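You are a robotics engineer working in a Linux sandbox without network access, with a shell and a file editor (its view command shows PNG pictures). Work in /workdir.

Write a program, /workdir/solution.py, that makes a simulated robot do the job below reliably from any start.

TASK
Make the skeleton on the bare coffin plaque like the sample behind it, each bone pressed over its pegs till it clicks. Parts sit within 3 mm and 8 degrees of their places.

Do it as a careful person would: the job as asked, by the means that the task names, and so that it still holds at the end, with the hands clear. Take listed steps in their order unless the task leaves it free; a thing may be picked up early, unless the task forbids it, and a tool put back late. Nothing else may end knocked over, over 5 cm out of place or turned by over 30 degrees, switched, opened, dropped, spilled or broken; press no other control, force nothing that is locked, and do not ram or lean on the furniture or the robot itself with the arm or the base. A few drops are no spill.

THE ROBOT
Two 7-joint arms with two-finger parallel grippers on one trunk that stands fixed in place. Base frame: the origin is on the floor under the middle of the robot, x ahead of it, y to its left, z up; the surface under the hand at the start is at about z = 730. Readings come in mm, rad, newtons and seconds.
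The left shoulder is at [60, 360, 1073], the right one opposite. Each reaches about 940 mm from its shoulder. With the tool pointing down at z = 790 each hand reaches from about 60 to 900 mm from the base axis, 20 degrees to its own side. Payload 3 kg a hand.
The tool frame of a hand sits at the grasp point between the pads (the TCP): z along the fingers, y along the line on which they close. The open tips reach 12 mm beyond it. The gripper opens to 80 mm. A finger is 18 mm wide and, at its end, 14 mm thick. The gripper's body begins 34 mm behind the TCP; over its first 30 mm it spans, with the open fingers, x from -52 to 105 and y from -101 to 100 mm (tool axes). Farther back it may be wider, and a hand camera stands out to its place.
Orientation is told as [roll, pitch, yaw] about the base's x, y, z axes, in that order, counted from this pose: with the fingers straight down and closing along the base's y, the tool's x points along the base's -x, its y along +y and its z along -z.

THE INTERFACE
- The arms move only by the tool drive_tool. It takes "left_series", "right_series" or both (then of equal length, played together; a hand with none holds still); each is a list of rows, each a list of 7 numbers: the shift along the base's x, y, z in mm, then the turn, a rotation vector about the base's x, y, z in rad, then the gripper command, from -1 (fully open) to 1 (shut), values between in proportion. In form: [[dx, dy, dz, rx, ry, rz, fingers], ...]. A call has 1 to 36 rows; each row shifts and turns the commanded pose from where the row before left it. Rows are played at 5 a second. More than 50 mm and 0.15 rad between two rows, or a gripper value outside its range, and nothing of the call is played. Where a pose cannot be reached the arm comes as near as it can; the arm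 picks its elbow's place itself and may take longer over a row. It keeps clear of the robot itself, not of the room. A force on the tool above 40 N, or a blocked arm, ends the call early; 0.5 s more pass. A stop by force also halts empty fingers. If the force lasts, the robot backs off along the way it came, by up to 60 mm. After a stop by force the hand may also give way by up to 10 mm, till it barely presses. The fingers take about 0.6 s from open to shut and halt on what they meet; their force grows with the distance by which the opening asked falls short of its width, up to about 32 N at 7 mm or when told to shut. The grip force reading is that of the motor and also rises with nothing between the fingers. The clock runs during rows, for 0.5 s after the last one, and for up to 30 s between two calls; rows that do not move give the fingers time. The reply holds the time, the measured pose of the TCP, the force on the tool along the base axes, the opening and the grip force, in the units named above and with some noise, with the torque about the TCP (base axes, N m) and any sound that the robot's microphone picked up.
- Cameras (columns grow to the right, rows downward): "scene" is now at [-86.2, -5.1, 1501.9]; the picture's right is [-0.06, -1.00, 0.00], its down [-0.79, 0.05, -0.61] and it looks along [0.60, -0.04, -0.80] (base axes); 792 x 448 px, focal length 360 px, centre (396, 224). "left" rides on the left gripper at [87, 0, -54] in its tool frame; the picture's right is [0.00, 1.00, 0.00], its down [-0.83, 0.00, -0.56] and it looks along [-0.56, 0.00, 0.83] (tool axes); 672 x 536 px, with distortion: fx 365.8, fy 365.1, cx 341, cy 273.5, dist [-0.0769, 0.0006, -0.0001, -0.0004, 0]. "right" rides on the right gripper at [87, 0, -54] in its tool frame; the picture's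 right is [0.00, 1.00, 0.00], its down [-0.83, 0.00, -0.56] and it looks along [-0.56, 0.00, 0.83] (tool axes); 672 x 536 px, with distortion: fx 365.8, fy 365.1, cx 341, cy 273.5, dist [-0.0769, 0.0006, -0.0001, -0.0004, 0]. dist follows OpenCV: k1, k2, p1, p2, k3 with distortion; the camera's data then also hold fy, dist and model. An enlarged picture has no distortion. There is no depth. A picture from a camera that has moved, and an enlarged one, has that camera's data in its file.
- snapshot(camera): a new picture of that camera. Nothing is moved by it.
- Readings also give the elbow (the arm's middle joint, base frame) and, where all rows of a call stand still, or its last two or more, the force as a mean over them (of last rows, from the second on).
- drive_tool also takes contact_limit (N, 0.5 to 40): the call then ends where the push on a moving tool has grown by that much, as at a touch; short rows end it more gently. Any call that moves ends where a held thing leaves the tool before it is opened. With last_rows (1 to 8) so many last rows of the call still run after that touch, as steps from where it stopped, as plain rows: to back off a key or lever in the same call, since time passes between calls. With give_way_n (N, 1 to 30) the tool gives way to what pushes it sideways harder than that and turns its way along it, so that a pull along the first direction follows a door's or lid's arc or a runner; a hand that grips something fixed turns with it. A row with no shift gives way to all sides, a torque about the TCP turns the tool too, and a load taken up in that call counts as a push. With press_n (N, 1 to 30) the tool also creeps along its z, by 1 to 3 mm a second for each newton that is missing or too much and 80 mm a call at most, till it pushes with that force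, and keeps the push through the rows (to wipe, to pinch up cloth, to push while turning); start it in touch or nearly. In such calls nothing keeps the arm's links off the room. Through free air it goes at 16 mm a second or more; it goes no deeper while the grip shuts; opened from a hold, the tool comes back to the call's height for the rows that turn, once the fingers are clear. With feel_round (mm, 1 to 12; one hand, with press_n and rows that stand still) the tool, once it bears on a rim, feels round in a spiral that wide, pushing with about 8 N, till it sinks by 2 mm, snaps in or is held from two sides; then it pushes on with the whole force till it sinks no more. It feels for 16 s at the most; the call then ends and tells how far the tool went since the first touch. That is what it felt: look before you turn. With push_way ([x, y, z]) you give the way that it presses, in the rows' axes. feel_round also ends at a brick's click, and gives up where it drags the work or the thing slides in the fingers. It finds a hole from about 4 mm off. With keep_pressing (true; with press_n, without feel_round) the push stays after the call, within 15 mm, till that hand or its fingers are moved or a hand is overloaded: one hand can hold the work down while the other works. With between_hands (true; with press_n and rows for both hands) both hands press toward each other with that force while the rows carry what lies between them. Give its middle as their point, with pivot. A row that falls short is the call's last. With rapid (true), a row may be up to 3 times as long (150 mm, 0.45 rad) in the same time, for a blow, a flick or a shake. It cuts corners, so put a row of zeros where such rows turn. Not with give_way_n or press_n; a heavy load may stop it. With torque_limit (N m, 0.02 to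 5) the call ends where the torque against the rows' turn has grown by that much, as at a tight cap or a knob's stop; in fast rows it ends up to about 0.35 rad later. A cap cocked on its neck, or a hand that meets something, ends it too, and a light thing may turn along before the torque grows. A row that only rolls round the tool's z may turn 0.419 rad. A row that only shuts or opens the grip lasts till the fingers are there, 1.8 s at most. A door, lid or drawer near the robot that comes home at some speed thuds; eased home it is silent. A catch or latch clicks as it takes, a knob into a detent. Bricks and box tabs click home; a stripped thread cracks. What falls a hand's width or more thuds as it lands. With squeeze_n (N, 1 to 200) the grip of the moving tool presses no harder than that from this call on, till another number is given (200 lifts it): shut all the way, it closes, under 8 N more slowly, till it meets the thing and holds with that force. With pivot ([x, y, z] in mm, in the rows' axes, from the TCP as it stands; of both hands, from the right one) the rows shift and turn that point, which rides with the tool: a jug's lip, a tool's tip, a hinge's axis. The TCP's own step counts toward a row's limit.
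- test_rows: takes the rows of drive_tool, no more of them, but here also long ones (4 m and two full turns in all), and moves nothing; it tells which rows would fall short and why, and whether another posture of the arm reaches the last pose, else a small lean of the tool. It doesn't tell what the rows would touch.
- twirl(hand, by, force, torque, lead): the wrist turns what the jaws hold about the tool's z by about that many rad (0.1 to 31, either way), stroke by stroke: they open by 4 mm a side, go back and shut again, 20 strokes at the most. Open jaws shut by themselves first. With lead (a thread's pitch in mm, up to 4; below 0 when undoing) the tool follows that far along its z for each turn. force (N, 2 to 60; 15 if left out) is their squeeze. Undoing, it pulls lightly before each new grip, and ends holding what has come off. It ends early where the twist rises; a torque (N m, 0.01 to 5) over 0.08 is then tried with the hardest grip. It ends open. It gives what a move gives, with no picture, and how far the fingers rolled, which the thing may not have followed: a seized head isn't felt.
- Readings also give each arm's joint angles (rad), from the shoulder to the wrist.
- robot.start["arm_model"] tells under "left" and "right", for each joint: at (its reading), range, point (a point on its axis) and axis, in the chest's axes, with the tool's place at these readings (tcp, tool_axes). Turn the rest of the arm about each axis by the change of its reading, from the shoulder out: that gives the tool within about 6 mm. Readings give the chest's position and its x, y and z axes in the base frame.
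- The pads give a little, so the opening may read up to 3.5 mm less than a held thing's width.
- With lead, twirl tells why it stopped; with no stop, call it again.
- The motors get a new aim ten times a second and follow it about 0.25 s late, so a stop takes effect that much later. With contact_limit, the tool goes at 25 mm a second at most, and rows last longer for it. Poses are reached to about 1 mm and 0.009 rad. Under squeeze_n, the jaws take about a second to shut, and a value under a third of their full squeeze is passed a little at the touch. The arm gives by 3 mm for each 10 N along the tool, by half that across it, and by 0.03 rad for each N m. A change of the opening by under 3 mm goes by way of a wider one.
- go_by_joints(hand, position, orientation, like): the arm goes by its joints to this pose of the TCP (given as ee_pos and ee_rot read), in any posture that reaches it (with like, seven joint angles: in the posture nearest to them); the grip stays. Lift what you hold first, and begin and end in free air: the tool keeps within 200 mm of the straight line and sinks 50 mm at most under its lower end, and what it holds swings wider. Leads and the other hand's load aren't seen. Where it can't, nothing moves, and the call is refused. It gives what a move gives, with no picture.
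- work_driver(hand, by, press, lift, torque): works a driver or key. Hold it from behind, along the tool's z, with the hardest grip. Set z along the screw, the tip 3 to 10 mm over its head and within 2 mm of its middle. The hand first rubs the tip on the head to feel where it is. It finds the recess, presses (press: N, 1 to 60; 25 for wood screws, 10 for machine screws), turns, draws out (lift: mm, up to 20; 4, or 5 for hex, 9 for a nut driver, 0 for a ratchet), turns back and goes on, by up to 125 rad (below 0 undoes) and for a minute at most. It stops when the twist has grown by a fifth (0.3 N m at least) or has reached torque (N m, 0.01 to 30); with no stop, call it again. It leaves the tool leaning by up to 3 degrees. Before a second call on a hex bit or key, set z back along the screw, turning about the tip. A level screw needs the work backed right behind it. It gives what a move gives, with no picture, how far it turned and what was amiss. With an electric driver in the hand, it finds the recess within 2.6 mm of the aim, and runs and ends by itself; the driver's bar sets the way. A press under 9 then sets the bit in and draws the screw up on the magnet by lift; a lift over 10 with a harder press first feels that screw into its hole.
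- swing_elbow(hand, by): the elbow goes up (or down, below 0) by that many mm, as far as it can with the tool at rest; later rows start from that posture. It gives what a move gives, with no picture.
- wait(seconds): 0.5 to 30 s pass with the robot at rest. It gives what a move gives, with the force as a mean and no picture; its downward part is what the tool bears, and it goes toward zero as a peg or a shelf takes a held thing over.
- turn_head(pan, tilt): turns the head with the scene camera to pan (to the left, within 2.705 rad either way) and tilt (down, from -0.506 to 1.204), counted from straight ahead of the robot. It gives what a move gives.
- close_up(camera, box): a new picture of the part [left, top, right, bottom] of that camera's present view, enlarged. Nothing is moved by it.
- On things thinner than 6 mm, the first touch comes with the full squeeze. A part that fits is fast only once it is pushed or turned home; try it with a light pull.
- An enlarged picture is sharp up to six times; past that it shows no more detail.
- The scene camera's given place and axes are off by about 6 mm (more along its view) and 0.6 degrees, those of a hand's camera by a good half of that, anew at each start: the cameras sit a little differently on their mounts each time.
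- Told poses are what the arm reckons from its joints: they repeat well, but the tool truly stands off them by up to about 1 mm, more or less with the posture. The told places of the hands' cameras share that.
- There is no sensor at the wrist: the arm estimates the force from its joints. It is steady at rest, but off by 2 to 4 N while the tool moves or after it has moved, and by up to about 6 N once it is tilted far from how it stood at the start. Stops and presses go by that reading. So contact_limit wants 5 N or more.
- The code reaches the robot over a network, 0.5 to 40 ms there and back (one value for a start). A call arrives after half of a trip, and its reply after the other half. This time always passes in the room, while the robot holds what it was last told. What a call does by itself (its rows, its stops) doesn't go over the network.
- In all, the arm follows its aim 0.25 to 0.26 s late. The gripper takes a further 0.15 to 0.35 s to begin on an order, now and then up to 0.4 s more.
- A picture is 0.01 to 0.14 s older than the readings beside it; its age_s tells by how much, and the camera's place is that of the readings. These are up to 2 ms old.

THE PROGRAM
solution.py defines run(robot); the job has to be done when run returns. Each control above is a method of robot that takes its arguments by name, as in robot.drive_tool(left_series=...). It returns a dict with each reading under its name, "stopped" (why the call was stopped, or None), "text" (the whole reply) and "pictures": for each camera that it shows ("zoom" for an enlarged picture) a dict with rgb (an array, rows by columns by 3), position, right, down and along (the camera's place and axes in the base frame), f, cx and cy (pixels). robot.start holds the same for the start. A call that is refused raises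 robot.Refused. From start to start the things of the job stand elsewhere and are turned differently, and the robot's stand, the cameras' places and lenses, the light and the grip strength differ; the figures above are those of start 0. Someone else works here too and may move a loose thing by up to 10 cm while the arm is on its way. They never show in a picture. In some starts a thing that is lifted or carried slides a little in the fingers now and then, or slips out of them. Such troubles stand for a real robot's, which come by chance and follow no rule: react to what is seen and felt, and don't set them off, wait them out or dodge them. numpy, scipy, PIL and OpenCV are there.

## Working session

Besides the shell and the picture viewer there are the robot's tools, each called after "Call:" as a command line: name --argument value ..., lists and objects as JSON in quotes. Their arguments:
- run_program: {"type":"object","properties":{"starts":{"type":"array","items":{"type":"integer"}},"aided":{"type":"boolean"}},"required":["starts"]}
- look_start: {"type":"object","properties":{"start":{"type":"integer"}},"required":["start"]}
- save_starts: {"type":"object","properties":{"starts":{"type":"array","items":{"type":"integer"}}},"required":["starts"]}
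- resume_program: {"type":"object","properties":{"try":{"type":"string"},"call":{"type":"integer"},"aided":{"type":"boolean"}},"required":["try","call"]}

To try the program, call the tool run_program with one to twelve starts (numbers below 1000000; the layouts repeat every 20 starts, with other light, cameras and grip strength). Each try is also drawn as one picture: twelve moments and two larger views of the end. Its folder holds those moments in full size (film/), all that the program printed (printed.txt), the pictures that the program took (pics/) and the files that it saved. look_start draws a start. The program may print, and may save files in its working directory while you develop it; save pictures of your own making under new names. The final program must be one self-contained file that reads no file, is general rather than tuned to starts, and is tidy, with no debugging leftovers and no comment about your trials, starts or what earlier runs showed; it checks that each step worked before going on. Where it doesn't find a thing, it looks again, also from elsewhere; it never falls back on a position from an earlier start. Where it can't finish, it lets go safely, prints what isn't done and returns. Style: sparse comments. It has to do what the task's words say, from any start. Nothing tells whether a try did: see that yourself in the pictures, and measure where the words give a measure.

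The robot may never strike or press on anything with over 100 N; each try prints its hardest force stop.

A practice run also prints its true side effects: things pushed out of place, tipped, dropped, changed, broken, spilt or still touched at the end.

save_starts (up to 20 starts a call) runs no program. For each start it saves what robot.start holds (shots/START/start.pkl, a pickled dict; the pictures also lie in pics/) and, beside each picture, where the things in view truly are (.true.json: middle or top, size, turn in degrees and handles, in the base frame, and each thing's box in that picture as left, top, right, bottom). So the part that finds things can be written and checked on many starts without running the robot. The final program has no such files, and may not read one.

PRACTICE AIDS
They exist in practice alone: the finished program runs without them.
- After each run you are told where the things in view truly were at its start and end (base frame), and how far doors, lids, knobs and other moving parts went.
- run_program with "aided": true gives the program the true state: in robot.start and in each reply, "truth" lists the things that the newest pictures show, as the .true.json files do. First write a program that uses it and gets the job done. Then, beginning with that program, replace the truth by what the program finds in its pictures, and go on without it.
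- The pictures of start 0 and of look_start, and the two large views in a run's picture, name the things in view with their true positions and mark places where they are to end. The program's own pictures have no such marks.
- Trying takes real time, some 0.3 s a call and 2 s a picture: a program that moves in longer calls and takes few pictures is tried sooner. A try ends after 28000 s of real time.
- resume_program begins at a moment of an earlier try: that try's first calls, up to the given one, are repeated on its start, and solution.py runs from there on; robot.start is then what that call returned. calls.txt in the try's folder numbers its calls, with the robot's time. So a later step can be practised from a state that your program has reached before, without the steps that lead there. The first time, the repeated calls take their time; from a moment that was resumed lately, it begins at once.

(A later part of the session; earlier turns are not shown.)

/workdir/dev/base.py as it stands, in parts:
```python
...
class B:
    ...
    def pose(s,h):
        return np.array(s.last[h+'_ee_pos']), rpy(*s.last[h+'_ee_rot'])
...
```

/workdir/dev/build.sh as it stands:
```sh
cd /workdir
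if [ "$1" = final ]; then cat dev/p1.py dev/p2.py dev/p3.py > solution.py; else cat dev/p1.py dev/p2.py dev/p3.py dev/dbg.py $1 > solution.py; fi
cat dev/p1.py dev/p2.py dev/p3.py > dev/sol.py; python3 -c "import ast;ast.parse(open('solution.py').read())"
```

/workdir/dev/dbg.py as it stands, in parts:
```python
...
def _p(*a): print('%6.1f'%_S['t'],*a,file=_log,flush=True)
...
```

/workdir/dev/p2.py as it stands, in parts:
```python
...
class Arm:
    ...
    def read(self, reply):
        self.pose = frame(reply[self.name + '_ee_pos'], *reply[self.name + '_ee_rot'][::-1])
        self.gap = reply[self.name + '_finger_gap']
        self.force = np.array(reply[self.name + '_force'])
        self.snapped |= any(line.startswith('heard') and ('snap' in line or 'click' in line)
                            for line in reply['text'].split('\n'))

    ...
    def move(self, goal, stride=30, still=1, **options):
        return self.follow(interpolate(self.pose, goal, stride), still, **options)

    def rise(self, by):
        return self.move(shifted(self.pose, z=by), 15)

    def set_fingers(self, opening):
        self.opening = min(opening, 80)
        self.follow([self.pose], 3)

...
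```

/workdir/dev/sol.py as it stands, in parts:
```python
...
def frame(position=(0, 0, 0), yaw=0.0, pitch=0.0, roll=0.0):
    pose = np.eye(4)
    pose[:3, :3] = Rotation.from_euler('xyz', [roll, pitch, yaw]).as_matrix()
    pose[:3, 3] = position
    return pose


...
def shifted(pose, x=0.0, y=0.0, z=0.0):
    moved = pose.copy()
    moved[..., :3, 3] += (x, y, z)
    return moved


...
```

```bash
cd /workdir; cut -c1-170 runs/008_start0/log.txt | head -230
```

```text
   7.4       fit search_plaque plaque #0 0.55 844 [-1.78  3.42  3.05  0.    0.08 -0.09]
   9.5 sample [295.    -0.46]
  12.2       fit search_plaque plaque #2 0.53 765 [ 0.15  1.52  4.57  0.13 -0.36  0.26]
  15.1       fit search_plaque plaque #3 0.53 808 [-5.15 -1.26  4.8   0.41  0.19 -0.02]
  17.9       fit search_plaque plaque #4 0.50 751 [ 3.61  0.79  4.61  0.05  0.06 -0.08]
  21.2       fit search_plaque plaque #5 0.50 842 [-3.66 -0.06  4.33  0.2  -0.16 -0.13]
  24.5       fit search_plaque plaque #6 0.52 781 [ 5.04 -1.5   4.17 -0.74  0.01  0.2 ]
  24.5 calib left [ 2.03 -0.18  5.14  0.23 -0.24 -0.08] [525.3  -63.93 746.16   0.     0.     0.13]
  30.7   scan left [444.71 185.89 746.16] True 5
  34.1   scan left [644.71 186.36 746.16] True 6
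  37.6   scan left [544.29 366.12 746.16] True 6
  45.5       fit search_plaque plaque #10 0.47 782 [-7.92 -2.8   6.43  0.24  0.69 -0.2 ]
  48.5       fit search_plaque plaque #11 0.49 778 [ 5.4  -1.06  7.51  0.32  0.34  0.01]
  51.2       fit search_plaque plaque #12 0.48 778 [ 4.72 -0.39  7.11 -0.39 -0.02  0.12]
  54.6       fit search_plaque plaque #13 0.52 840 [ 5.03 -1.49  7.25 -0.89 -0.11 -0.04]
  58.0       fit search_plaque plaque #14 0.49 758 [ 5.39  0.05  6.92  0.32 -0.17 -0.39]
  58.0 calib right [ 4.51  0.17  7.72 -0.31 -0.16  0.04] [524.34 -64.26 746.     0.     0.    -0.15]
  65.2   scan right [ 443.67 -314.05  746.  ] True 12
  68.9   scan right [ 643.67 -314.59  746.  ] True 13
  72.8   scan right [ 543.18 -494.32  746.  ] True 13
  72.8 bones [('uppe', [466.0, 84.0, 738.0]), ('shin', [533.0, 164.0, 738.0]), ('fore', [570.0, 101.0, 738.0]), ('rib ', [625.0, 247.0, 738.0]), ('thig', [525.0, 266.0, 7
  72.8 PLAN rib cage [624.68 246.89 738.14 -40.88] 15.0 ('left', (0, 90, 54), 1, 38) [630. 150. -30.]
  85.9       fit sight rib cage #18 0.99 712 [ 0.    0.01  0.01  0.05 -0.03 -0.  ]
  85.9       fit sight rib cage #18 0.98 712 [-0.06 -0.06 -0.01  0.01 -0.    0.03]
  90.8       fit view_held rib cage #19 0.98 682 [-0.55  0.03 -0.19  0.5  -0.07  0.05]
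  92.3   pick True gap 53.2 of 54 [-0.035, 0.599, 0.337, 2.107, -1.492, 0.759, -0.761]
  93.9       fit view_held rib cage #20 0.99 682 [-0.06  0.07 -0.02  0.16 -0.1  -0.03]
 100.2 PLAN rib cage [630.08 149.46 738.   -29.81] 1.3 ('left', (1, 0, 56), 0, 30) seat
 103.7       fit sight rib cage #21 0.99 713 [-0. -0.  0. -0.  0. -0.]
 103.7       fit sight rib cage #21 0.98 713 [-0.12  0.01 -0.01 -0.    0.   -0.02]
 108.7       fit view_held rib cage #22 0.95 664 [ 0.1   1.02  0.26  0.65 -0.07 -0.33]
 110.3   pick True gap 54.6 of 56 [0.073, 0.937, 0.403, 1.415, -0.384, 1.396, 0.063]
 112.7       fit view_held rib cage #23 0.97 664 [ 0.36 -0.05  0.48  0.35  0.21  0.22]
 112.7       fit track_plaque plaque #23 0.71 331 [ 0.85  0.32  0.19  0.06 -0.06  0.24]
 114.0       fit view_held rib cage #24 0.96 665 [-0.03  0.24 -0.3   0.2   0.09  0.07]
 114.0       fit track_plaque plaque #24 0.82 283 [ 0.04 -0.09  0.01  0.06 -0.04  0.01]
 115.2      at [0.53 0.57 9.25] [-0.2  -0.07  0.23] F [-1.5 -0.6  0.6]
 116.9      at [-0.37 -0.33  5.15] [ 0.14 -0.06 -0.16] F [0.6 1.7 3. ]
 119.0    !! left None ['heard: snap'] [599.5 -65.1 762.5] [-2.6  1.6  7.9] 54.6
 119.0      at [-0.07 -0.03 -0.45] [ 0.25  0.17 -0.06] F [-2.6  1.6  7.9]
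 123.2       fit track_plaque plaque #25 0.62 355 [ 0.16  0.06 -0.04  0.03 -0.15  0.07]
 123.2   PRESSED rib cage True True [0.314, 1.103, 0.471, 1.052, -0.11, 1.468, 0.663]
 123.2 PLAN skull [ 348.45 -214.41  737.99  -68.87] 2365.7 ('right', (-3, 90, 47.8), 0, 45) [ 600. -300.  -60.]
 123.2 PLAN hip bone [ 553.48 -399.33  738.     10.05] 9.9 ('right', (0, 90, 27.5), 0, 30) [ 570. -360.    0.]
 136.0       fit sight hip bone #26 0.79 234 [-0.01 -0.03  0.05 -0.13  0.17  0.12]
 136.0       fit sight hip bone #26 0.79 234 [ 0.04 -0.11 -0.   -0.   -0.    0.26]
 136.0    rehearse FALSE
 136.0 PLAN hip bone [ 554.59 -399.78  738.      9.33] 14.4 ('right', (0, 90, 27.5), 0, 45) [ 570. -360.    0.]
 139.5       fit sight hip bone #27 0.74 221 [-0.4  -0.15  0.59 -0.93  3.19  0.62]
 139.5       fit sight hip bone #27 0.76 222 [ 0.35  0.11 -0.   -0.   -0.   -0.14]
 144.2       fit view_held hip bone #28 0.73 205 [-0.19 -0.86  0.05 -0.02 -0.   -2.83]
 145.7   pick True gap 26.2 of 27.5 [-0.375, 0.553, 0.499, 2.264, -1.429, 1.056, -0.466]
 146.9       fit view_held hip bone #29 0.72 204 [-0.09 -0.19  0.29 -0.46  0.34  0.13]
 150.2    !! right stopped in row 6 (right hand): the force on the tool changed by as much as was asked; the commanded pose now lies on the row's line, as far along as th
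 153.7 PLAN hip bone [ 570.15 -359.43  738.      0.03] 0.0 ('right', (2, 0, 51.8), 0, 30) seat
 158.9       fit sight hip bone #30 0.76 235 [-0.27 -0.03  0.14 -0.39  1.88 -0.67]
 158.9       fit sight hip bone #30 0.77 235 [ 0.08  0.03 -0.    0.   -0.    0.34]
 163.8       fit view_held hip bone #31 0.75 212 [ 0.04  0.28 -0.13  0.2   0.11  0.41]
 165.3   pick True gap 50.7 of 51.8 [-0.419, 0.703, 0.456, 1.883, -0.326, 1.176, 0.194]
 168.2       fit view_held hip bone #32 0.68 212 [-0.04 -0.09 -0.19  0.04  0.64  0.55]
 168.2       fit track_plaque plaque #32 0.71 505 [-1.95 -0.04 -0.13  0.07  0.07 -0.26]
 169.6       fit view_held hip bone #33 0.74 213 [ 0.1  -0.17 -0.    0.02  0.51 -0.44]
 169.6       fit track_plaque plaque #33 0.77 430 [ 0.07 -0.02  0.2  -0.04  0.04 -0.04]
 170.8      at [-0.39  0.36  9.67] [ 0.13 -0.03  0.33] F [3.2 0.8 0.4]
 172.7      at [0.01 0.16 4.57] [-0.25 -0.09  0.08] F [ 1.2 -0.1  1.3]
 174.7    !! right None ['heard: snap'] [555.8 -64.1 762.4] [-1.1 -2.7  5.2] 50.7
 174.7      at [ 0.21  0.16 -0.83] [0.01 0.02 0.23] F [-1.1 -2.7  5.2]
 179.0       fit track_plaque plaque #34 0.71 507 [ 0.35  0.23 -0.31  0.02 -0.11  0.04]
 179.0   PRESSED hip bone True True [-0.045, 0.791, 0.602, 1.709, -0.197, 1.21, 0.628]
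 179.0 PLAN right thigh bone [ 450.16 -224.56  738.    -12.35] 0.0 ('right', (0, 0, 12.2), 0, 30) seat
 180.9       fit sight thigh bone #35 0.90 205 [-0.11 -0.02  0.31 -0.64  0.26 -0.  ]
 180.9       fit sight thigh bone #35 0.92 205 [-0.16  0.01 -0.01  0.    0.   -0.04]
 185.9       fit view_held thigh bone #36 0.95 127 [-0.07  0.23  0.04 -0.02 -0.36  0.3 ]
 187.5   pick True gap 11.2 of 12.2 [-0.396, 0.508, 0.613, 2.33, -0.084, 0.876, 0.504]
 189.5       fit view_held thigh bone #37 0.86 127 [ 0.09  0.14  0.11  0.02 -0.33 -0.08]
 189.5       fit track_plaque plaque #37 0.54 353 [-0.3  -0.5   0.32 -0.08 -0.02 -0.04]
 190.9       fit view_held thigh bone #38 0.81 130 [ 0.1   0.2  -0.09  0.02  0.07  0.11]
 190.9       fit track_plaque plaque #38 0.61 299 [ 0.34  0.14  0.16 -0.09 -0.    0.01]
 192.1      at [0.1  0.09 9.29] [ 0.08 -0.06  0.2 ] F [ 3.6 -1.9  2.2]
 193.8      at [-0.   -0.01  5.49] [-0.4   0.06 -0.04] F [ 1.1 -1.1  0.6]
 195.9    !! right None ['heard: snap'] [503.8 -83.3 762.3] [-0.3 -2.   8.3] 11.2
 195.9      at [ 0.4   0.29 -0.81] [-0.34  0.06  0.15] F [-0.3 -2.   8.3]
 200.0       fit track_plaque plaque #39 0.54 367 [ 0.   -0.05  0.17 -0.11 -0.08  0.01]
 200.0   PRESSED right thigh bone True True [-0.12, 0.679, 0.642, 1.929, -0.145, 1.133, 0.6]
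 200.0 PLAN right foot bone [ 434.87 -314.22  738.    -13.84] 0.0 ('right', (8.5, 0, 14), 0, 30) seat
 202.3       fit sight foot bone #40 0.93 210 [-0.03  0.17 -0.17  1.14  0.67 -0.15]
 202.3       fit sight foot bone #40 0.84 212 [ 0.05 -0.18 -0.    0.    0.    0.14]
 207.1       fit view_held foot bone #41 0.12 177 [ 0.17  0.05 -0.02  0.   -0.03  0.79]
 207.1       fit view_held foot bone #41 0.15 178 [ 1.28  0.01 -8.57  0.66  6.66  1.36]
 207.1       fit view_held foot bone #41 0.16 170 [-0.1  -0.2  -2.47  0.13  1.52  0.19]
 207.1       fit view_held foot bone #41 0.92 192 [-4.29  0.07  0.44  1.08  1.25  0.16]
 207.1       fit view_held foot bone #41 0.17 178 [ 1.4   0.1  -6.01  1.47  8.8   1.63]
 207.1       fit view_held foot bone #41 0.12 178 [ 5.83  0.04 -9.42  1.04 -0.4   0.99]
 207.1       fit view_held foot bone #41 0.14 180 [-3.59 -0.08 -6.7   1.21 17.    1.05]
 207.1       fit view_held foot bone #41 0.10 176 [-1.39 -0.73  3.09  0.03  1.06  1.26]
 207.1       fit view_held foot bone #41 0.14 182 [-1.13 -0.76  2.22  0.58 -1.99 -7.53]
 208.8   pick True gap 12.9 of 14 [-0.529, 0.435, 0.541, 2.403, -0.094, 0.871, 0.375]
 211.2       fit view_held foot bone #42 0.93 193 [-0.03  0.23  0.08  0.02  0.33 -0.19]
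 211.2       fit track_plaque plaque #42 0.63 270 [-0.36 -0.24  0.95  0.04  0.25  0.12]
 212.6       fit view_held foot bone #43 0.93 193 [-0.07  0.22  0.02  0.02  0.04 -0.1 ]
 212.6       fit track_plaque plaque #43 0.72 250 [-0.28 -0.02 -0.07 -0.08 -0.04 -0.01]
 213.8      at [-0.37 -0.12 10.11] [-0.18  0.16 -0.06] F [1.2 0.5 0.4]
 215.7      at [0.63 0.38 4.51] [0.26 0.04 0.19] F [3.7 1.8 1.2]
 217.6    !! right None ['heard: snap'] [417.5 -83.3 762.4] [ 1.9 -1.5  4.2] 12.9
 217.6      at [ 0.73  0.18 -1.89] [0.49 0.04 0.39] F [ 1.9 -1.5  4.2]
 221.7       fit track_plaque plaque #44 0.55 249 [0.32 0.45 0.33 0.05 0.17 0.04]
 221.7   PRESSED right foot bone True True [-0.166, 0.506, 0.73, 2.246, -0.103, 0.946, 0.654]
 221.7 PLAN right shin bone [ 530.48 -212.81  738.    -79.01] 0.0 ('right', (0, 0, 13.0), 1, 30) seat
 225.7       fit sight shin bone #45 0.92 239 [ 0.    0.   -0.02  0.03  0.16  0.02]
 225.7       fit sight shin bone #45 0.92 239 [ 0.1  -0.   -0.    0.    0.    0.01]
 230.5       fit view_held shin bone #46 0.97 170 [ 0.05 -0.57  0.22 -0.09  0.43  0.2 ]
 232.0   pick True gap 12.2 of 13.0 [-0.175, 0.565, 0.597, 2.222, -1.122, 0.949, -0.482]
 235.8       fit view_held shin bone #47 0.91 170 [ 1.83 -0.21  0.14 -0.01 -0.05 -0.1 ]
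 235.8       fit track_plaque plaque #47 0.60 370 [ 0.33 -0.04 -0.5  -0.03 -0.1  -0.03]
 237.2       fit view_held shin bone #48 0.91 169 [ 0.13  0.09  0.15 -0.03 -0.07  0.13]
 237.2       fit track_plaque plaque #48 0.66 358 [-0.21  0.03 -0.35 -0.03  0.04  0.02]
 238.4      at [-0.43  0.74  9.5 ] [-0.19 -0.22  0.17] F [ 2.1 -0.6  0.2]
 240.3      at [-0.03 -0.06  5.9 ] [ 0.07  0.18 -0.18] F [2.7 3.4 3.6]
 242.4      at [ 0.17 -0.66 -0.6 ] [ 0.12  0.29 -0.18] F [-2.1  0.3  9.3]
 243.7      at [ 0.27 -0.76 -0.6 ] [ 0.18  0.29 -0.08] F [-3.1 -1.2 15.6]
 245.0      at [ 0.27 -0.76 -0.6 ] [0.12 0.29 0.02] F [-4.2 -2.2 18.3]
 246.3      at [ 0.27 -0.76 -0.7 ] [0.24 0.29 0.02] F [-5.9 -3.4 25.4]
 251.3       fit track_plaque plaque #49 0.63 352 [0.31 0.02 0.43 0.   0.13 0.1 ]
 251.3       fit sits shin bone #49 0.97 239 [-0.06 -0.12  0.3  -0.04  0.65 -0.06]
 251.3   PRESSED right shin bone True False [-0.168, 0.581, 0.709, 2.136, -0.122, 1.025, 0.637]
 251.3 PLAN right upper arm bone [ 635.25 -229.6   738.    150.16] 0.0 ('right', (0, 0, 10.4), 1, 30) seat
 253.6       fit sight upper arm bone #50 0.93 159 [-0.04  0.03 -0.01  0.12  0.2  -0.01]
 253.6       fit sight upper arm bone #50 0.93 159 [ 0.28 -0.08 -0.    0.    0.    0.02]
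 258.4       fit view_held upper arm bone #51 0.76 133 [-0.35 -1.78  0.1  -0.    0.28  5.38]
 260.0   pick True gap 15.0 of 10.4 [-0.295, 0.848, 0.501, 1.669, -0.063, 1.127, 0.7]
 261.6       fit view_held upper arm bone #52 0.92 125 [-0.34 -0.64  0.38  0.03  0.47  0.06]
 261.6       fit track_plaque plaque #52 0.76 524 [ 0.48  0.11 -1.2  -0.14 -0.21 -0.33]
 263.0       fit view_held upper arm bone #53 0.91 126 [0.24 0.03 0.11 0.04 0.07 0.03]
 263.0       fit track_plaque plaque #53 0.84 475 [-0.24 -0.04 -0.29 -0.2  -0.17  0.  ]
 264.1      at [ 0.37 -0.22  9.28] [-0.13 -0.09 -0.17] F [ 1.2 -0.5  0.4]
 265.9      at [ 0.07 -0.12  5.98] [-0.13 -0.09 -0.17] F [1.9 0.5 1.7]
 268.0      at [ 0.27  0.18 -0.82] [ 0.04 -0.09 -0.07] F [ 0.5 -0.6  5.5]
 269.3      at [ 0.37  0.18 -0.92] [0.18 0.02 0.17] F [ 0.1 -0.8  8. ]
 270.6      at [ 0.27  0.18 -1.02] [ 0.23 -0.1   0.27] F [ 0.3 -1.3 13.1]
 271.9      at [ 0.37  0.18 -1.02] [ 0.21 -0.1   0.32] F [-0.5 -2.7 15.3]
 276.3       fit track_plaque plaque #54 0.76 617 [ 0.12  0.44  0.33  0.33 -0.02  0.09]
 276.3       fit sits upper arm bone #54 0.96 145 [ 0.17  0.1   0.22 -0.2   0.51 -0.27]
 276.3   PRESSED right upper arm bone True False [-0.119, 0.845, 0.571, 1.6, -0.183, 1.297, 0.586]
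 276.3 PLAN right forearm bone [ 509.39 -332.44  738.   -100.25] 6.0 ('left', (0, 0, 12.2), 1, 37) seat
 286.6       fit sight forearm bone #55 0.88 274 [-0.3   0.05 -0.63  0.17  1.13  0.03]
 286.6       fit sight forearm bone #55 0.93 269 [ 0.96  0.07 -0.    0.   -0.    0.05]
 286.6    rehearse FALSE
 286.6 PLAN right forearm bone [ 509.52 -333.47  738.   -100.36] 6.1 ('right', (0, 0, 12.2), 1, 15) [ 600. -240.  -90.]
 297.9       fit sight forearm bone #56 0.93 345 [-0.13 -0.01 -0.24 -0.11  0.2   0.  ]
 297.9       fit sight forearm bone #56 0.92 345 [ 1.08  0.04 -0.01 -0.   -0.01 -0.  ]
 302.5       fit view_held forearm bone #57 0.88 256 [ 0.6  -0.43 -0.01 -0.09  0.17 -0.62]
 304.0   pick True gap 11.1 of 12.2 [-0.278, 0.386, 0.335, 2.433, -0.792, 0.548, -0.614]
 305.9       fit view_held forearm bone #58 0.89 259 [-0.44  0.1   0.1  -0.16  0.31  0.01]
 308.9    !! right stopped in row 6 (right hand): the force on the tool changed by as much as was asked; the commanded pose now lies on the row's line, as far along as th
 312.3 PLAN right forearm bone [ 600.71 -239.85  738.    -90.24] 0.0 ('right', (0, 0, 12.2), 0, 30) seat
 318.4       fit sight forearm bone #59 0.90 351 [ 0.16 -0.08 -0.22 -0.35 -1.02  0.02]
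 318.4       fit sight forearm bone #59 0.91 350 [-0.44  0.04 -0.01 -0.   -0.   -0.02]
 323.4       fit view_held forearm bone #60 0.82 307 [-3.37 -2.31  0.02  0.09 -0.13 -0.29]
 324.9   pick True gap 11.4 of 12.2 [-0.216, 0.565, 0.36, 2.175, 0.756, 0.494, 0.977]
 328.3       fit view_held forearm bone #61 0.83 285 [-0.48  1.73  0.02 -0.   -0.17  0.4 ]
 328.3       fit track_plaque plaque #61 0.72 439 [ 0.   -0.37 -0.07  0.1   0.09  0.05]
 329.7       fit view_held forearm bone #62 0.80 284 [ 0.23  0.12  0.18  0.01  0.17 -0.01]
 329.7       fit track_plaque plaque #62 0.73 367 [ 0.08 -0.05  0.11 -0.24  0.08  0.04]
 330.7      at [0.85 0.64 9.94] [-0.23 -0.22  0.28] F [ 1.9 -0.3  1.8]
 332.6      at [-0.45 -0.06  5.14] [ 0.09 -0.22 -0.07] F [3.3 1.7 0. ]
 334.7      at [ 0.05  0.34 -0.76] [ 0.03 -0.22 -0.17] F [0.6 1.  7.9]
 336.0    !! right None ['heard: snap'] [ 554.2 -120.   762.1] [-3.6 -0.1 13.7] 11.4
 336.0      at [-0.05  0.34 -0.76] [ 0.15 -0.22 -0.07] F [-3.6 -0.1 13.7]
 336.9    !! right None ['heard: pop'] [ 554.5 -120.1  762.2] [1.6 2.6 3.6] 11.4
 340.4       fit track_plaque plaque #63 0.74 560 [ 0.01 -0.29  0.13  0.13  0.02  0.03]
 340.4   PRESSED right forearm bone True True [0.051, 0.668, 0.379, 1.803, -0.028, 1.194, 0.429]
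 340.4 PLAN left thigh bone [ 525.04  265.56  738.15 -171.81] 13.0 ('left', (0, 90, 63.6), 0, 45) [600. 180. 180.]
 351.3       fit sight thigh bone #64 0.96 205 [-0.01  0.01  0.    0.11  0.06  0.01]
 351.3       fit sight thigh bone #64 0.85 205 [-0.02 -0.14 -0.01  0.    0.   -0.09]
 356.1       fit view_held thigh bone #65 0.97 173 [-0.41 -0.06 -0.17  0.43  0.04 -0.12]
 357.6   pick True gap 63.1 of 63.6 [0.113, 0.59, 0.305, 2.105, -0.897, 1.194, -0.356]
 359.2       fit view_held thigh bone #66 0.92 172 [ 0.18  0.31 -0.35  1.46 -0.24  0.11]
 365.3 PLAN left thigh bone [ 599.97  179.51  738.   -179.71] 0.0 ('left', (0, 0, 12.2), 1, 30) seat
 368.7       fit sight thigh bone #67 0.93 205 [-0.04 -0.02 -0.11 -0.1   0.17  0.  ]
 368.7       fit sight thigh bone #67 0.93 204 [ 0.31  0.05 -0.01  0.   -0.    0.03]
 374.0       fit view_held thigh bone #68 0.90 151 [-0.09 -1.55 -0.18 -0.01 -0.08  0.12]
 375.5   pick True gap 11.1 of 12.2 [0.009, 0.794, 0.314, 1.66, -0.086, 1.225, 0.335]
 378.1       fit view_held thigh bone #69 0.84 141 [-0.13  0.41 -0.3   0.01  0.13 -0.31]
 378.1       fit track_plaque plaque #69 0.66 534 [ 1.21  0.59 -0.39  0.16  0.3   0.35]
 379.5       fit view_held thigh bone #70 0.87 138 [-0.01  0.09 -0.05  0.02  0.18  0.19]
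 379.5       fit track_plaque plaque #70 0.69 475 [-0.04  0.16  0.11  0.12  0.02  0.04]
 380.4      at [ 0.07 -0.06  9.89] [0.03 0.09 0.07] F [-1.3 -1.1  2.1]
 382.4      at [ 0.17 -0.16  5.09] [0.03 0.09 0.07] F [-0.9 -0.5  1.9]
 384.5    !! left None ['heard: snap'] [505.7 -46.  762.6] [-3.2  2.5  7.1] 11.1
 384.5      at [ 0.47 -0.36 -0.51] [-0.08 -0.2   0.07] F [-3.2  2.5  7.1]
 389.0       fit track_plaque plaque #71 0.68 600 [ 0.44 -0.34 -0.28  0.03 -0.1  -0.06]
 389.0   PRESSED left thigh bone True True [0.293, 0.794, 0.426, 1.616, 0.026, 1.211, 0.661]
 389.0 PLAN left foot bone [440.05 180.47 738.16  29.89] 5.7 ('left', (8.5, 0, 14), 0, 15) [450. 180.  30.]
 391.5       fit sight foot bone #72 0.92 212 [-0.12  0.23  0.25  1.31  0.19 -0.02]
 391.5       fit sight foot bone #72 0.87 212 [-0.35 -0.3  -0.    0.   -0.    0.01]
 396.1       fit view_held foot bone #73 0.17 172 [ 1.79  1.05  0.    0.01  0.01 -1.03]
 396.1       fit view_held foot bone #73 0.40 178 [  5.61   0.68  -4.06  -0.86 -16.02  -1.19]
 396.1       fit view_held foot bone #73 0.30 163 [-10.2    1.13  11.25   5.31  12.91   2.51]
 396.1       fit view_held foot bone #73 0.92 181 [ 0.48  0.65  0.12 -1.52 -0.45 -1.42]
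 396.1       fit view_held foot bone #73 0.92 181 [-3.44  0.63  4.02 -1.62 -0.55 -1.41]
 396.1       fit view_held foot bone #73 0.25 183 [ 4.95 -0.5  -5.12  0.19  2.97 -0.8 ]
 396.1       fit view_held foot bone #73 0.46 179 [-1.29  1.01  1.78 -0.6  -5.37 -0.35]
 396.1       fit view_held foot bone #73 0.26 180 [  2.62  -0.77  -2.37  -2.02 -11.62   0.52]
 396.1       fit view_held foot bone #73 0.49 179 [  1.26   0.71  -0.74  -0.63 -13.03   8.25]
 397.7   pick True gap 13.3 of 14 [0.051, 0.344, 0.311, 2.51, 0.209, 0.483, 0.689]
 398.7       fit view_held foot bone #74 0.93 181 [ 0.1  -0.18 -0.17 -0.24  0.34 -0.02]
 404.8 PLAN left foot bone [450.16 179.   738.    30.07] 0.0 ('left', (8.5, 0, 14), 0, 30) seat
 406.2       fit sight foot bone #75 0.95 210 [-0.04  0.3  -0.43  1.84  1.34 -0.09]
 406.2       fit sight foot bone #75 0.86 212 [ 0.04 -0.35 -0.    0.    0.    0.04]
 410.8       fit view_held foot bone #76 0.16 177 [-0.01 -0.22  0.01 -0.01  0.02 -0.55]
 410.8       fit view_held foot bone #76 0.16 178 [ 0.19 -0.19 -0.08 -0.08 -3.1  -0.43]
 410.8       fit view_held foot bone #76 0.23 173 [  2.53   0.64  -1.63  -0.07 -12.09   1.31]
 410.8       fit view_held foot bone #76 0.98 191 [-4.24  0.56  0.66 -0.26  0.24 -1.11]
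 410.8       fit view_held foot bone #76 0.21 188 [ 0.5   0.61 -5.52  1.33 12.6   0.79]
 410.8       fit view_held foot bone #76 0.15 174 [ 1.89 -0.94  0.79  0.92 -4.09 -0.26]
 410.8       fit view_held foot bone #76 0.16 185 [ 1.65  0.85 -4.39 -0.43 -5.47  2.13]
 410.8       fit view_held foot bone #76 0.21 176 [ 0.76 -0.73 -1.11  0.14  3.51 -0.45]
 410.8       fit view_held foot bone #76 0.19 179 [-1.51  0.67  1.41  0.61  2.91 -4.82]
 412.4   pick True gap 12.9 of 14 [-0.063, 0.442, 0.353, 2.339, 0.318, 0.78, 0.545]
 414.9       fit view_held foot bone #77 0.97 197 [-0.51  0.4   0.15 -0.01  0.02 -0.09]
 414.9       fit track_plaque plaque #77 0.66 334 [-0.76  0.11  0.95 -0.19  0.15 -0.15]
 416.3       fit view_held foot bone #78 0.95 199 [-0.32  0.11  0.08 -0.02 -0.15  0.2 ]
 416.3       fit track_plaque plaque #78 0.67 308 [-0.07  0.32  0.14 -0.05 -0.13  0.1 ]
 417.5      at [ 0.2  -0.03  9.98] [0.15 0.   0.01] F [ 0.3 -1.8  2.4]
 419.4      at [0.2  0.17 5.38] [0.15 0.   0.01] F [ 0.7 -0.1  2.8]
 421.5    !! left None ['heard: snap'] [420.  -45.9 762. ] [-0.6 -0.3  4.8] 12.9
 421.5      at [ 0.4   0.07 -1.52] [ 0.09  0.   -0.09] F [-0.6 -0.3  4.8]
 423.9    !! left None ['heard: pop'] [419.5 -46.2 762.3] [ 0.3 -2.4  2.8] 19.9
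 425.6       fit track_plaque plaque #79 0.65 295 [-0.46  0.1   0.22 -0.14  0.11  0.02]
 425.6   PRESSED left foot bone True True [0.319, 0.618, 0.454, 1.939, 0.11, 1.028, 0.696]
```

View /workdir/runs/008_start0/film.png

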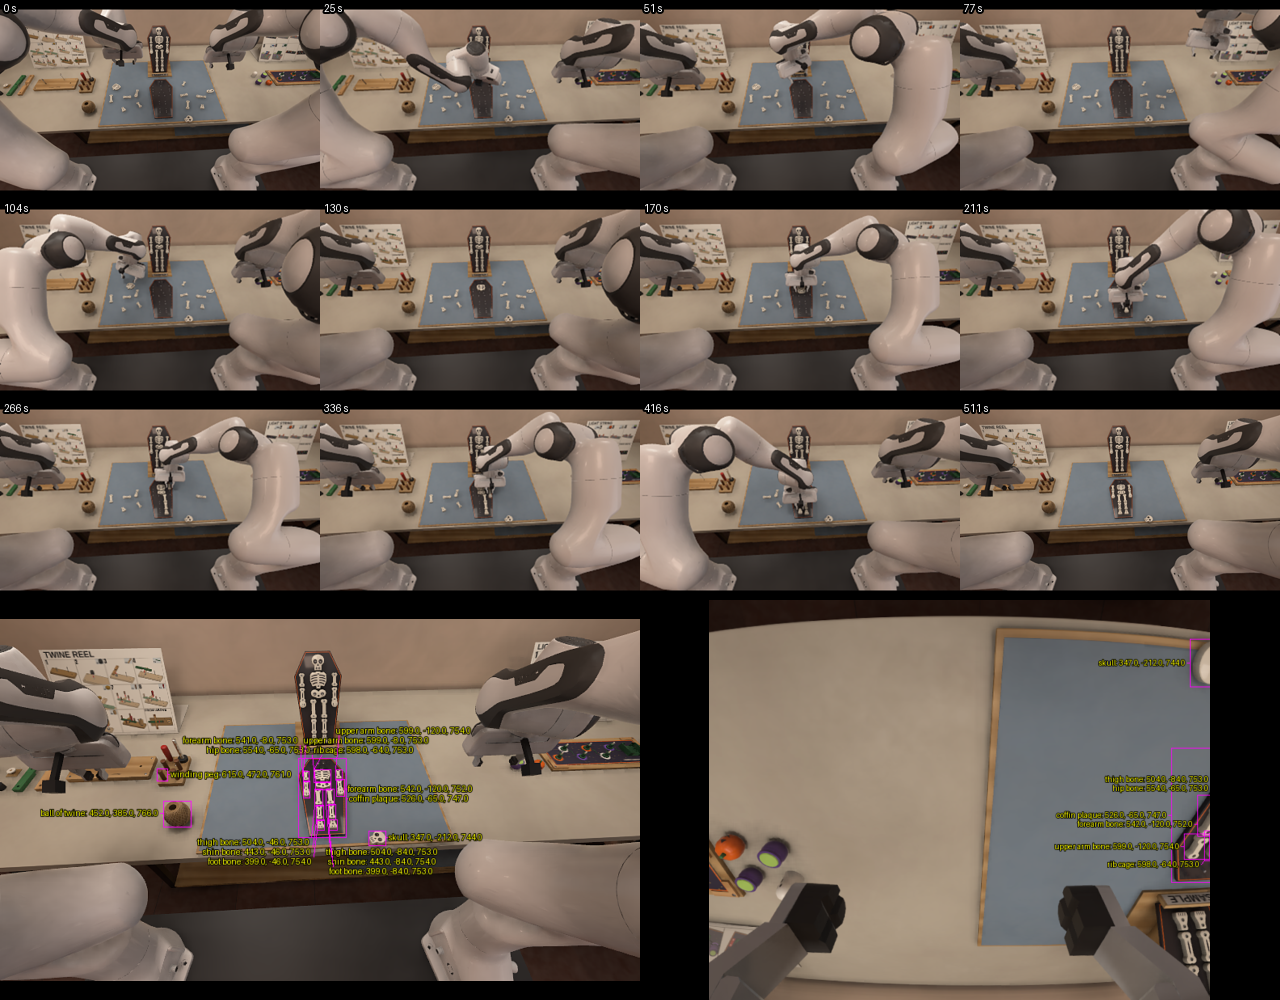

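```bash
cd /workdir; cut -c1-170 runs/008_start0/log.txt | tail -n +231; awk '$2>=236 && $2<=253' runs/008_start0/calls.txt | tr '\n' ';'; awk '$2>=330 && $2<=341' runs/008_start0/calls.txt | tr '\n' ';';  ls runs/008_start0 runs/008_start0/pics | head -30
```

```text
 425.6 PLAN left shin bone [532.62 164.13 738.15 -89.98] 0.0 ('left', (0, 0, 13.0), 0, 30) seat
 429.1       fit sight shin bone #80 0.99 239 [-0.01  0.    0.03  0.03  0.07 -0.  ]
 429.1       fit sight shin bone #80 0.99 239 [-0.05 -0.01 -0.    0.    0.    0.03]
 433.7       fit view_held shin bone #81 0.98 178 [-0.21  0.79 -0.15 -0.05  0.19 -0.4 ]
 435.2   pick True gap 12.1 of 13.0 [0.175, 0.578, 0.346, 2.084, -0.81, 0.977, -0.443]
 438.6       fit view_held shin bone #82 0.93 176 [ 0.9  -0.09  0.22  0.05 -0.1   0.45]
 438.6       fit track_plaque plaque #82 0.68 469 [ 0.6  -0.42 -0.26  0.09  0.02 -0.17]
 440.0       fit view_held shin bone #83 0.90 186 [-0.15  0.31 -0.08  0.04 -0.16  0.05]
 440.0       fit track_plaque plaque #83 0.72 436 [-0.04  0.08 -0.4   0.1   0.05 -0.04]
 441.2      at [0.11 0.73 9.02] [-0.12 -0.26 -0.05] F [ 0.6 -0.1  1.8]
 442.9      at [-0.09 -0.17  4.92] [0.2  0.03 0.1 ] F [0.1 0.  1.8]
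 444.8    !! left None ['heard: snap'] [444.2 -46.2 762.6] [-1.   1.2  6.1] 12.1
 444.8      at [ 0.11 -0.27 -1.08] [ 0.14 -0.2   0.  ] F [-1.   1.2  6.1]
 448.9       fit track_plaque plaque #84 0.71 434 [ 0.36 -0.27  0.28 -0.1   0.11  0.04]
 448.9   PRESSED left shin bone True True [0.297, 0.675, 0.459, 1.84, 0.07, 1.098, 0.677]
 448.9 PLAN left upper arm bone [465.83  84.4  738.15  32.03] 0.0 ('left', (0, 0, 10.4), 0, 30) seat
 450.8       fit sight upper arm bone #85 0.97 160 [ 0.01  0.02 -0.04  0.17 -0.02 -0.02]
 450.8       fit sight upper arm bone #85 0.96 160 [-0.25 -0.08 -0.    0.   -0.   -0.03]
 455.6       fit view_held upper arm bone #86 0.72 111 [-0.64  2.03 -0.02  0.05  0.21 -0.49]
 457.1   pick True gap 11.7 of 10.4 [0.056, 0.539, 0.412, 2.203, 0.335, 0.761, 0.719]
 459.1       fit view_held upper arm bone #87 0.80 112 [-0.82  0.   -0.25  0.07  1.23  0.21]
 459.1       fit track_plaque plaque #87 0.75 571 [ 0.3   0.27 -0.71  0.04 -0.37  0.16]
 460.5       fit view_held upper arm bone #88 0.90 111 [ 0.27 -0.1   0.19  0.07  0.42  0.15]
 460.5       fit track_plaque plaque #88 0.80 496 [-0.08 -0.14 -0.2   0.43 -0.21  0.12]
 461.6      at [-0.46  0.42  9.25] [-0.21  0.08 -0.22] F [0.3 0.6 2.4]
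 463.4      at [ 0.14 -0.28  5.25] [ 0.18 -0.43  0.04] F [ 0.3 -0.3  3.8]
 465.5    !! left None ['heard: snap'] [601.1  -8.7 762.4] [-1.8 -0.3  4.7] 11.6
 465.5      at [ 0.54 -0.28 -1.15] [-0.   -0.55 -0.07] F [-1.8 -0.3  4.7]
 469.6       fit track_plaque plaque #89 0.79 683 [-0.13  0.14 -0.08 -0.28 -0.29 -0.05]
 469.6   PRESSED left upper arm bone True True [0.29, 0.93, 0.339, 1.316, -0.017, 1.346, 0.574]
 469.6 PLAN left forearm bone [569.69 101.35 738.15  -9.83] 0.0 ('left', (0, 0, 12.2), 0, 30) seat
 471.1       fit sight forearm bone #90 0.90 350 [ 0.02  0.05 -0.04  0.28 -0.16 -0.  ]
 471.1       fit sight forearm bone #90 0.91 350 [-0.19 -0.11 -0.01  0.   -0.    0.02]
 476.0       fit view_held forearm bone #91 0.87 289 [-1.93  0.82  0.04  0.03  0.12  0.22]
 477.6   pick True gap 11.1 of 12.2 [0.145, 0.806, 0.333, 1.644, -0.113, 1.236, 0.335]
 479.2       fit view_held forearm bone #92 0.84 282 [-0.19 -0.4   0.09  0.04  0.24  0.23]
 479.2       fit track_plaque plaque #92 0.72 513 [ 0.4  -0.06 -0.07 -0.01  0.5   0.12]
 480.6       fit view_held forearm bone #93 0.85 290 [ 0.05  0.47  0.26 -0.02  0.05 -0.07]
 480.6       fit track_plaque plaque #93 0.71 432 [-0.12  0.29  0.21  0.14  0.08 -0.18]
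 481.8      at [-0.05 -0.27  9.46] [-0.3   0.17  0.27] F [ 0.3 -0.7  1.3]
 483.5      at [-0.45 -0.07  4.96] [-0.07  0.17 -0.13] F [-0.2 -0.4  1.8]
 485.4    !! left None ['heard: snap'] [553.5  -8.6 762.7] [-2.5  1.   7.3] 11.1
 485.4      at [-0.25 -0.07  0.06] [ 0.01 -0.46 -0.18] F [-2.5  1.   7.3]
 489.8       fit track_plaque plaque #94 0.78 679 [ 0.36 -0.31  0.17 -0.06  0.13 -0.08]
 489.8   PRESSED left forearm bone True True [0.271, 0.824, 0.37, 1.527, 0.003, 1.267, 0.581]
 500.2       fit track_plaque plaque #95 0.78 1166 [-1.3  -0.67  0.29  0.07 -0.05 -0.23]
 500.2       fit sits rib cage #95 0.95 234 [ 0.16  0.04  0.14  0.23 -0.34 -0.11]
 500.2       fit sits hip bone #95 0.85 235 [ 0.05 -0.04 -0.25 -0.08  0.8  -1.55]
 500.2       fit sits thigh bone #95 1.00 203 [ 0.02  0.02 -0.14 -0.04 -0.27 -0.25]
 500.2       fit sits foot bone #95 0.97 212 [ 0.17  0.07 -0.05  0.23 -0.22  0.38]
 500.2       fit sits shin bone #95 0.98 240 [-0.14  0.1   1.89  0.26 -0.16  0.03]
 500.2       fit sits upper arm bone #95 0.00 0 [ 0.  0.  0. -0. -0. -0.]
 500.2    sits FALSE
 500.2       fit sits forearm bone #95 0.93 298 [ 0.38  0.1  -0.62 -0.11 -0.2   0.2 ]
 500.2       fit sits thigh bone #95 0.99 203 [ 0.16 -0.16 -0.35  0.75 -0.45  0.3 ]
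 500.2       fit sits foot bone #95 0.92 212 [-0.01 -0.01 -0.16 -0.15 -0.07 -1.14]
 500.2       fit sits shin bone #95 0.97 240 [ 0.04 -0.28  0.33 -0.16 -0.24 -0.41]
 500.2       fit sits upper arm bone #95 0.00 12 [ 0.  0.  0. -0. -0. -0.]
 500.2    sits FALSE
 500.2       fit sits forearm bone #95 0.95 317 [ 0.07 -0.19  0.16  0.1  -0.53 -0.55]
 502.0       fit track_plaque plaque #96 0.77 1229 [ 0.04  0.47 -0.78  0.01 -0.43 -0.04]
 502.0       fit sits rib cage #96 0.98 714 [-0.17 -0.03  0.2  -0.07  0.48 -0.36]
 502.0       fit sits hip bone #96 0.82 235 [ 0.07 -0.03  0.45 -0.1   0.13 -0.62]
 502.0       fit sits thigh bone #96 1.00 203 [ 0.2   0.01  0.23 -0.21 -0.07 -0.09]
 502.0       fit sits foot bone #96 0.00 0 [-0.  0.  0.  0. -0. -0.]
 502.0    sits FALSE
 502.0       fit sits shin bone #96 0.00 24 [-0.46 -0.06  0.43 -0.05 -0.06 -0.01]
 502.0    sits FALSE
 502.0       fit sits upper arm bone #96 0.99 159 [-0.01 -0.04  0.7   0.15 -0.18 -0.15]
 502.0       fit sits forearm bone #96 0.95 351 [-0.07  0.07 -0.62  0.3   0.56 -0.07]
 502.0       fit sits thigh bone #96 0.85 203 [ 0.08 -0.01 -0.1   0.29  0.1   0.28]
 502.0       fit sits foot bone #96 0.00 0 [ 0.  0.  0.  0. -0. -0.]
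 502.0    sits FALSE
 502.0       fit sits shin bone #96 0.86 113 [ 0.12 -0.15  0.45 -0.17 -0.   -0.24]
 502.0       fit sits upper arm bone #96 1.00 159 [-0.05 -0.03  0.19  0.37  0.13 -0.48]
 502.0       fit sits forearm bone #96 0.96 351 [ 0.05  0.    0.03  0.16  0.36 -0.38]
 502.0 PLAN skull [ 348.45 -214.41  737.99  -68.87] 2364.5 ('right', (-3, 90, 47.8), 0, 45) [ 480. -240.  -30.]
 504.4       fit track_plaque plaque #97 0.78 1165 [-0.06 -0.58  0.79  0.1   0.25  0.04]
 504.4       fit sits rib cage #97 0.95 233 [ 0.11  0.06 -0.01  0.18 -0.23 -0.08]
 504.4       fit sits hip bone #97 0.81 235 [ 0.2   0.04 -0.58 -0.15  0.68 -1.64]
 504.4       fit sits thigh bone #97 1.00 203 [ 0.14  0.01 -0.26 -0.18 -0.04 -0.27]
 504.4       fit sits foot bone #97 0.98 212 [ 0.14  0.09  0.15  0.27 -0.23  0.32]
 504.4       fit sits shin bone #97 0.96 239 [-0.1   0.12  2.05  0.34 -0.16  0.11]
 504.4       fit sits upper arm bone #97 0.00 0 [-0. -0.  0.  0. -0. -0.]
 504.4    sits FALSE
 504.4       fit sits forearm bone #97 0.94 298 [ 0.52  0.04 -0.93 -0.14 -0.16  0.23]
 504.4       fit sits thigh bone #97 0.98 203 [ 0.26 -0.13 -0.52  0.4  -0.33  0.25]
 504.4       fit sits foot bone #97 0.88 212 [-0.02  0.04 -0.02 -0.22 -0.04 -1.23]
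 504.4       fit sits shin bone #97 0.94 239 [ 0.08 -0.23  0.4  -0.33 -0.15 -0.44]
 504.4       fit sits upper arm bone #97 0.00 12 [ 0. -0.  0.  0. -0. -0.]
 504.4    sits FALSE
 504.4       fit sits forearm bone #97 0.94 318 [ 0.11 -0.16 -0.17 -0.02 -0.19 -0.54]
 506.2       fit track_plaque plaque #98 0.76 1240 [ 0.    0.49 -0.76 -0.07 -0.32 -0.08]
 506.2       fit sits rib cage #98 0.98 714 [-0.15 -0.02  0.11 -0.21  0.32 -0.31]
 506.2       fit sits hip bone #98 0.84 235 [ 0.11  0.01  0.6   0.01 -0.17 -0.67]
 506.2       fit sits thigh bone #98 0.99 202 [ 0.15 -0.01  0.21 -0.28  0.17 -0.11]
 506.2       fit sits foot bone #98 0.00 0 [ 0.  0.  0. -0. -0. -0.]
 506.2    sits FALSE
 506.2       fit sits shin bone #98 0.58 33 [-0.36 -0.16  0.73  0.08 -0.22  0.08]
 506.2       fit sits upper arm bone #98 1.00 159 [ 0.03  0.01  0.79  0.16 -0.08 -0.32]
 506.2       fit sits forearm bone #98 0.94 352 [-0.05  0.1  -0.63  0.13  0.61  0.02]
 506.2       fit sits thigh bone #98 0.85 203 [ 0.1  -0.02  0.04  0.32  0.19  0.28]
 506.2       fit sits foot bone #98 0.00 0 [ 0.  0.  0. -0. -0. -0.]
 506.2    sits FALSE
 506.2       fit sits shin bone #98 0.87 125 [ 0.07 -0.18  0.43 -0.23 -0.07 -0.2 ]
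 506.2       fit sits upper arm bone #98 0.99 158 [-0.03  0.08 -0.07  0.24 -0.11 -0.46]
 506.2       fit sits forearm bone #98 0.95 351 [ 0.03  0.05 -0.07  0.22  0.45 -0.37]
 511.2 END real 898 s
192 237.2 s drive_tool;193 237.2 s close_up;194 238.4 s drive_tool;195 240.3 s drive_tool;196 242.4 s drive_tool;197 243.7 s drive_tool;198 245.0 s drive_tool;199 246.3 s drive_tool;200 247.4 s drive_tool;201 249.6 s drive_tool;202 251.3 s drive_tool;203 251.3 s close_up;204 251.5 s test_rows;265 330.7 s drive_tool;266 332.6 s drive_tool;267 334.7 s drive_tool;268 336.0 s drive_tool;269 336.9 s drive_tool;270 338.7 s drive_tool;271 340.4 s drive_tool;272 340.4 s close_up;273 341.0 s test_rows;runs/008_start0:
calls.txt
film
film.png
ground.png
log.txt
pics
pics.pkl
printed.txt
solution.py

runs/008_start0/pics:
000_left.json
000_left.png
000_right.json
000_right.png
000_scene.json
000_scene.png
005_zoom.json
005_zoom.png
007_zoom.json
007_zoom.png
010_zoom.json
010_zoom.png
014_zoom.json
014_zoom.png
018_zoom.json
018_zoom.png
021_zoom.json
021_zoom.png
```

View /workdir/runs/008_start0/ground.png

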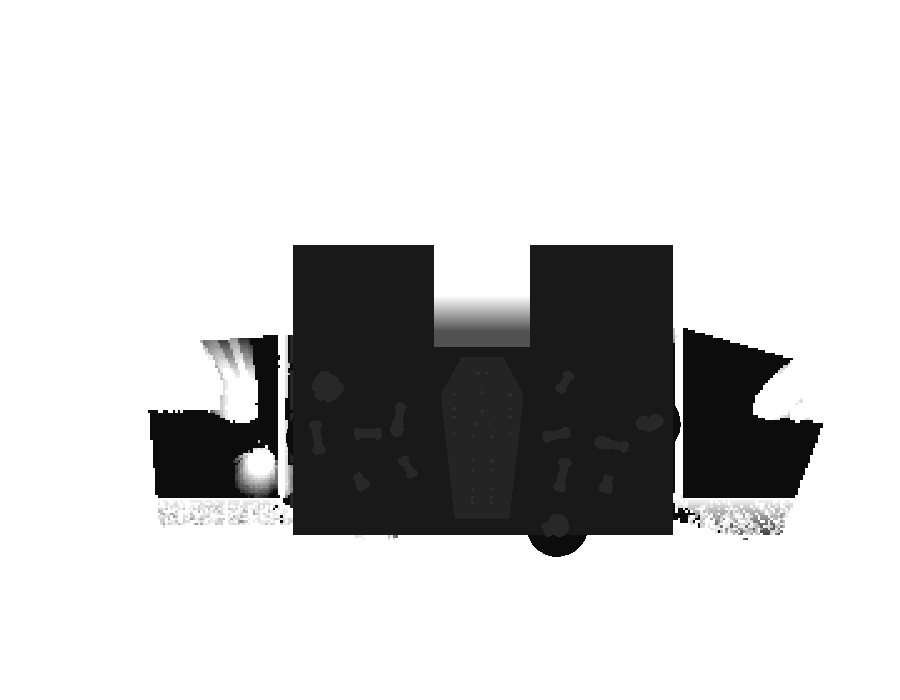

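```bash
cd /workdir; cat > dev/x1.py <<'E'

def run(robot):
    a=Arm(robot,'right'); a.opening=0
    def say(tag): _p(tag,a.pose[:3,3],a.force,'gap %.1f'%a.gap)
    def truth(name):
        r=robot.snapshot(camera='right')
        _p([ (t['centre'],t['tilt']) for t in r.get('truth',[]) if name in t['name']])
    a.move(shifted(a.pose,z=0.5)); a.set_fingers(19); a.rise(30); truth('shin')
    a.set_fingers(0)
    a.move(frame((443,-84,790)),10); 
    g=frame((443,-84,774)); a.move(g,5,3); say('start')
    def step(dz,n=3):
        r=robot.drive_tool(right_series=[[0,0,dz,0,0,0,1]]+[[0,0,0,0,0,0,1]]*n); a.read(r); say('dz %.1f'%dz)
    for i in range(16): step(-0.6)
    for i in range(8): step(1.2)
    a.rise(30); truth('shin')
    a.set_fingers(19); a.move(frame((443,-84,763)),4); a.set_fingers(0); say('gripped')
    for i in range(16): step(0.6)
    for i in range(22): step(-0.6)
    for i in range(8): step(0.6)
    a.set_fingers(19); a.rise(30); truth('shin')
    # level touch
    a.set_fingers(0); a.move(frame((443,-150,790)),10); a.move(frame((443,-150,758)),5); a.move(frame((443,-150,745)),1.5,contact_limit=6); say('touch')
    a.rise(30)
E
sh dev/build.sh dev/x1.py
```

```text
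(no output)
```

Call:
resume_program --try "008_start0" --call 199 --aided true

```text
start 0: the program ran to its end; ended at 370 s after 90 calls; force stops 0; side effects: none; picture: runs/009_start0/film.png
truly, at the start (base frame, mm): coffin plaque middle [525.0, -65.0, 747.0], turned -90.0 degrees; skull middle [347.0, -212.0, 744.0], turned -159.0 degrees; rib cage middle [625.0, 246.0, 744.0], turned -131.0 degrees; hip bone middle [555.0, -400.0, 744.0], turned -80.0 degrees; upper arm bone middle [466.0, 83.0, 744.0], turned 122.0 degrees; upper arm bone middle [635.0, -230.0, 744.0], turned -120.0 degrees; forearm bone middle [561.0, 102.0, 744.0], turned -100.0 degrees; forearm bone middle [512.0, -324.0, 744.0], turned 170.0 degrees; thigh bone middle [525.0, 265.0, 744.0], turned -82.0 degrees; thigh bone middle [450.0, -225.0, 744.0], turned -102.0 degrees; shin bone middle [533.0, 163.0, 744.0], turned 0.0 degrees; shin bone middle [531.0, -214.0, 744.0], turned 11.0 degrees; foot bone middle [437.0, 178.0, 744.0], turned -60.0 degrees; foot bone middle [432.0, -314.0, 744.0], turned -105.0 degrees; skeleton kit board middle [620.0, -65.0, 734.0], turned -90.0 degrees; skeleton sample middle [815.0, -65.0, 884.0], turned -90.0 degrees
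truly, at the end (base frame, mm): coffin plaque middle [526.0, -65.0, 747.0], turned -90.0 degrees; skull middle [347.0, -212.0, 744.0], turned -159.0 degrees; rib cage middle [598.0, -65.0, 753.0], turned -90.0 degrees; hip bone middle [554.0, -65.0, 753.0], turned -91.0 degrees; upper arm bone middle [466.0, 83.0, 744.0], turned 122.0 degrees; forearm bone middle [561.0, 102.0, 744.0], turned -100.0 degrees; forearm bone middle [512.0, -324.0, 744.0], turned 170.0 degrees; thigh bone middle [525.0, 265.0, 744.0], turned -82.0 degrees; thigh bone middle [504.0, -84.0, 753.0], turned -90.0 degrees; shin bone middle [533.0, 163.0, 744.0], turned 0.0 degrees; shin bone middle [443.0, -84.0, 753.0], turned -90.0 degrees; foot bone middle [437.0, 179.0, 744.0], turned -60.0 degrees; foot bone middle [399.0, -84.0, 753.0], turned -90.0 degrees; skeleton kit board middle [620.0, -65.0, 734.0], turned -90.0 degrees; ball of twine middle [452.0, 385.0, 766.0], turned -103.0 degrees; winding peg middle [615.0, 472.0, 761.0], turned -90.0 degrees
```

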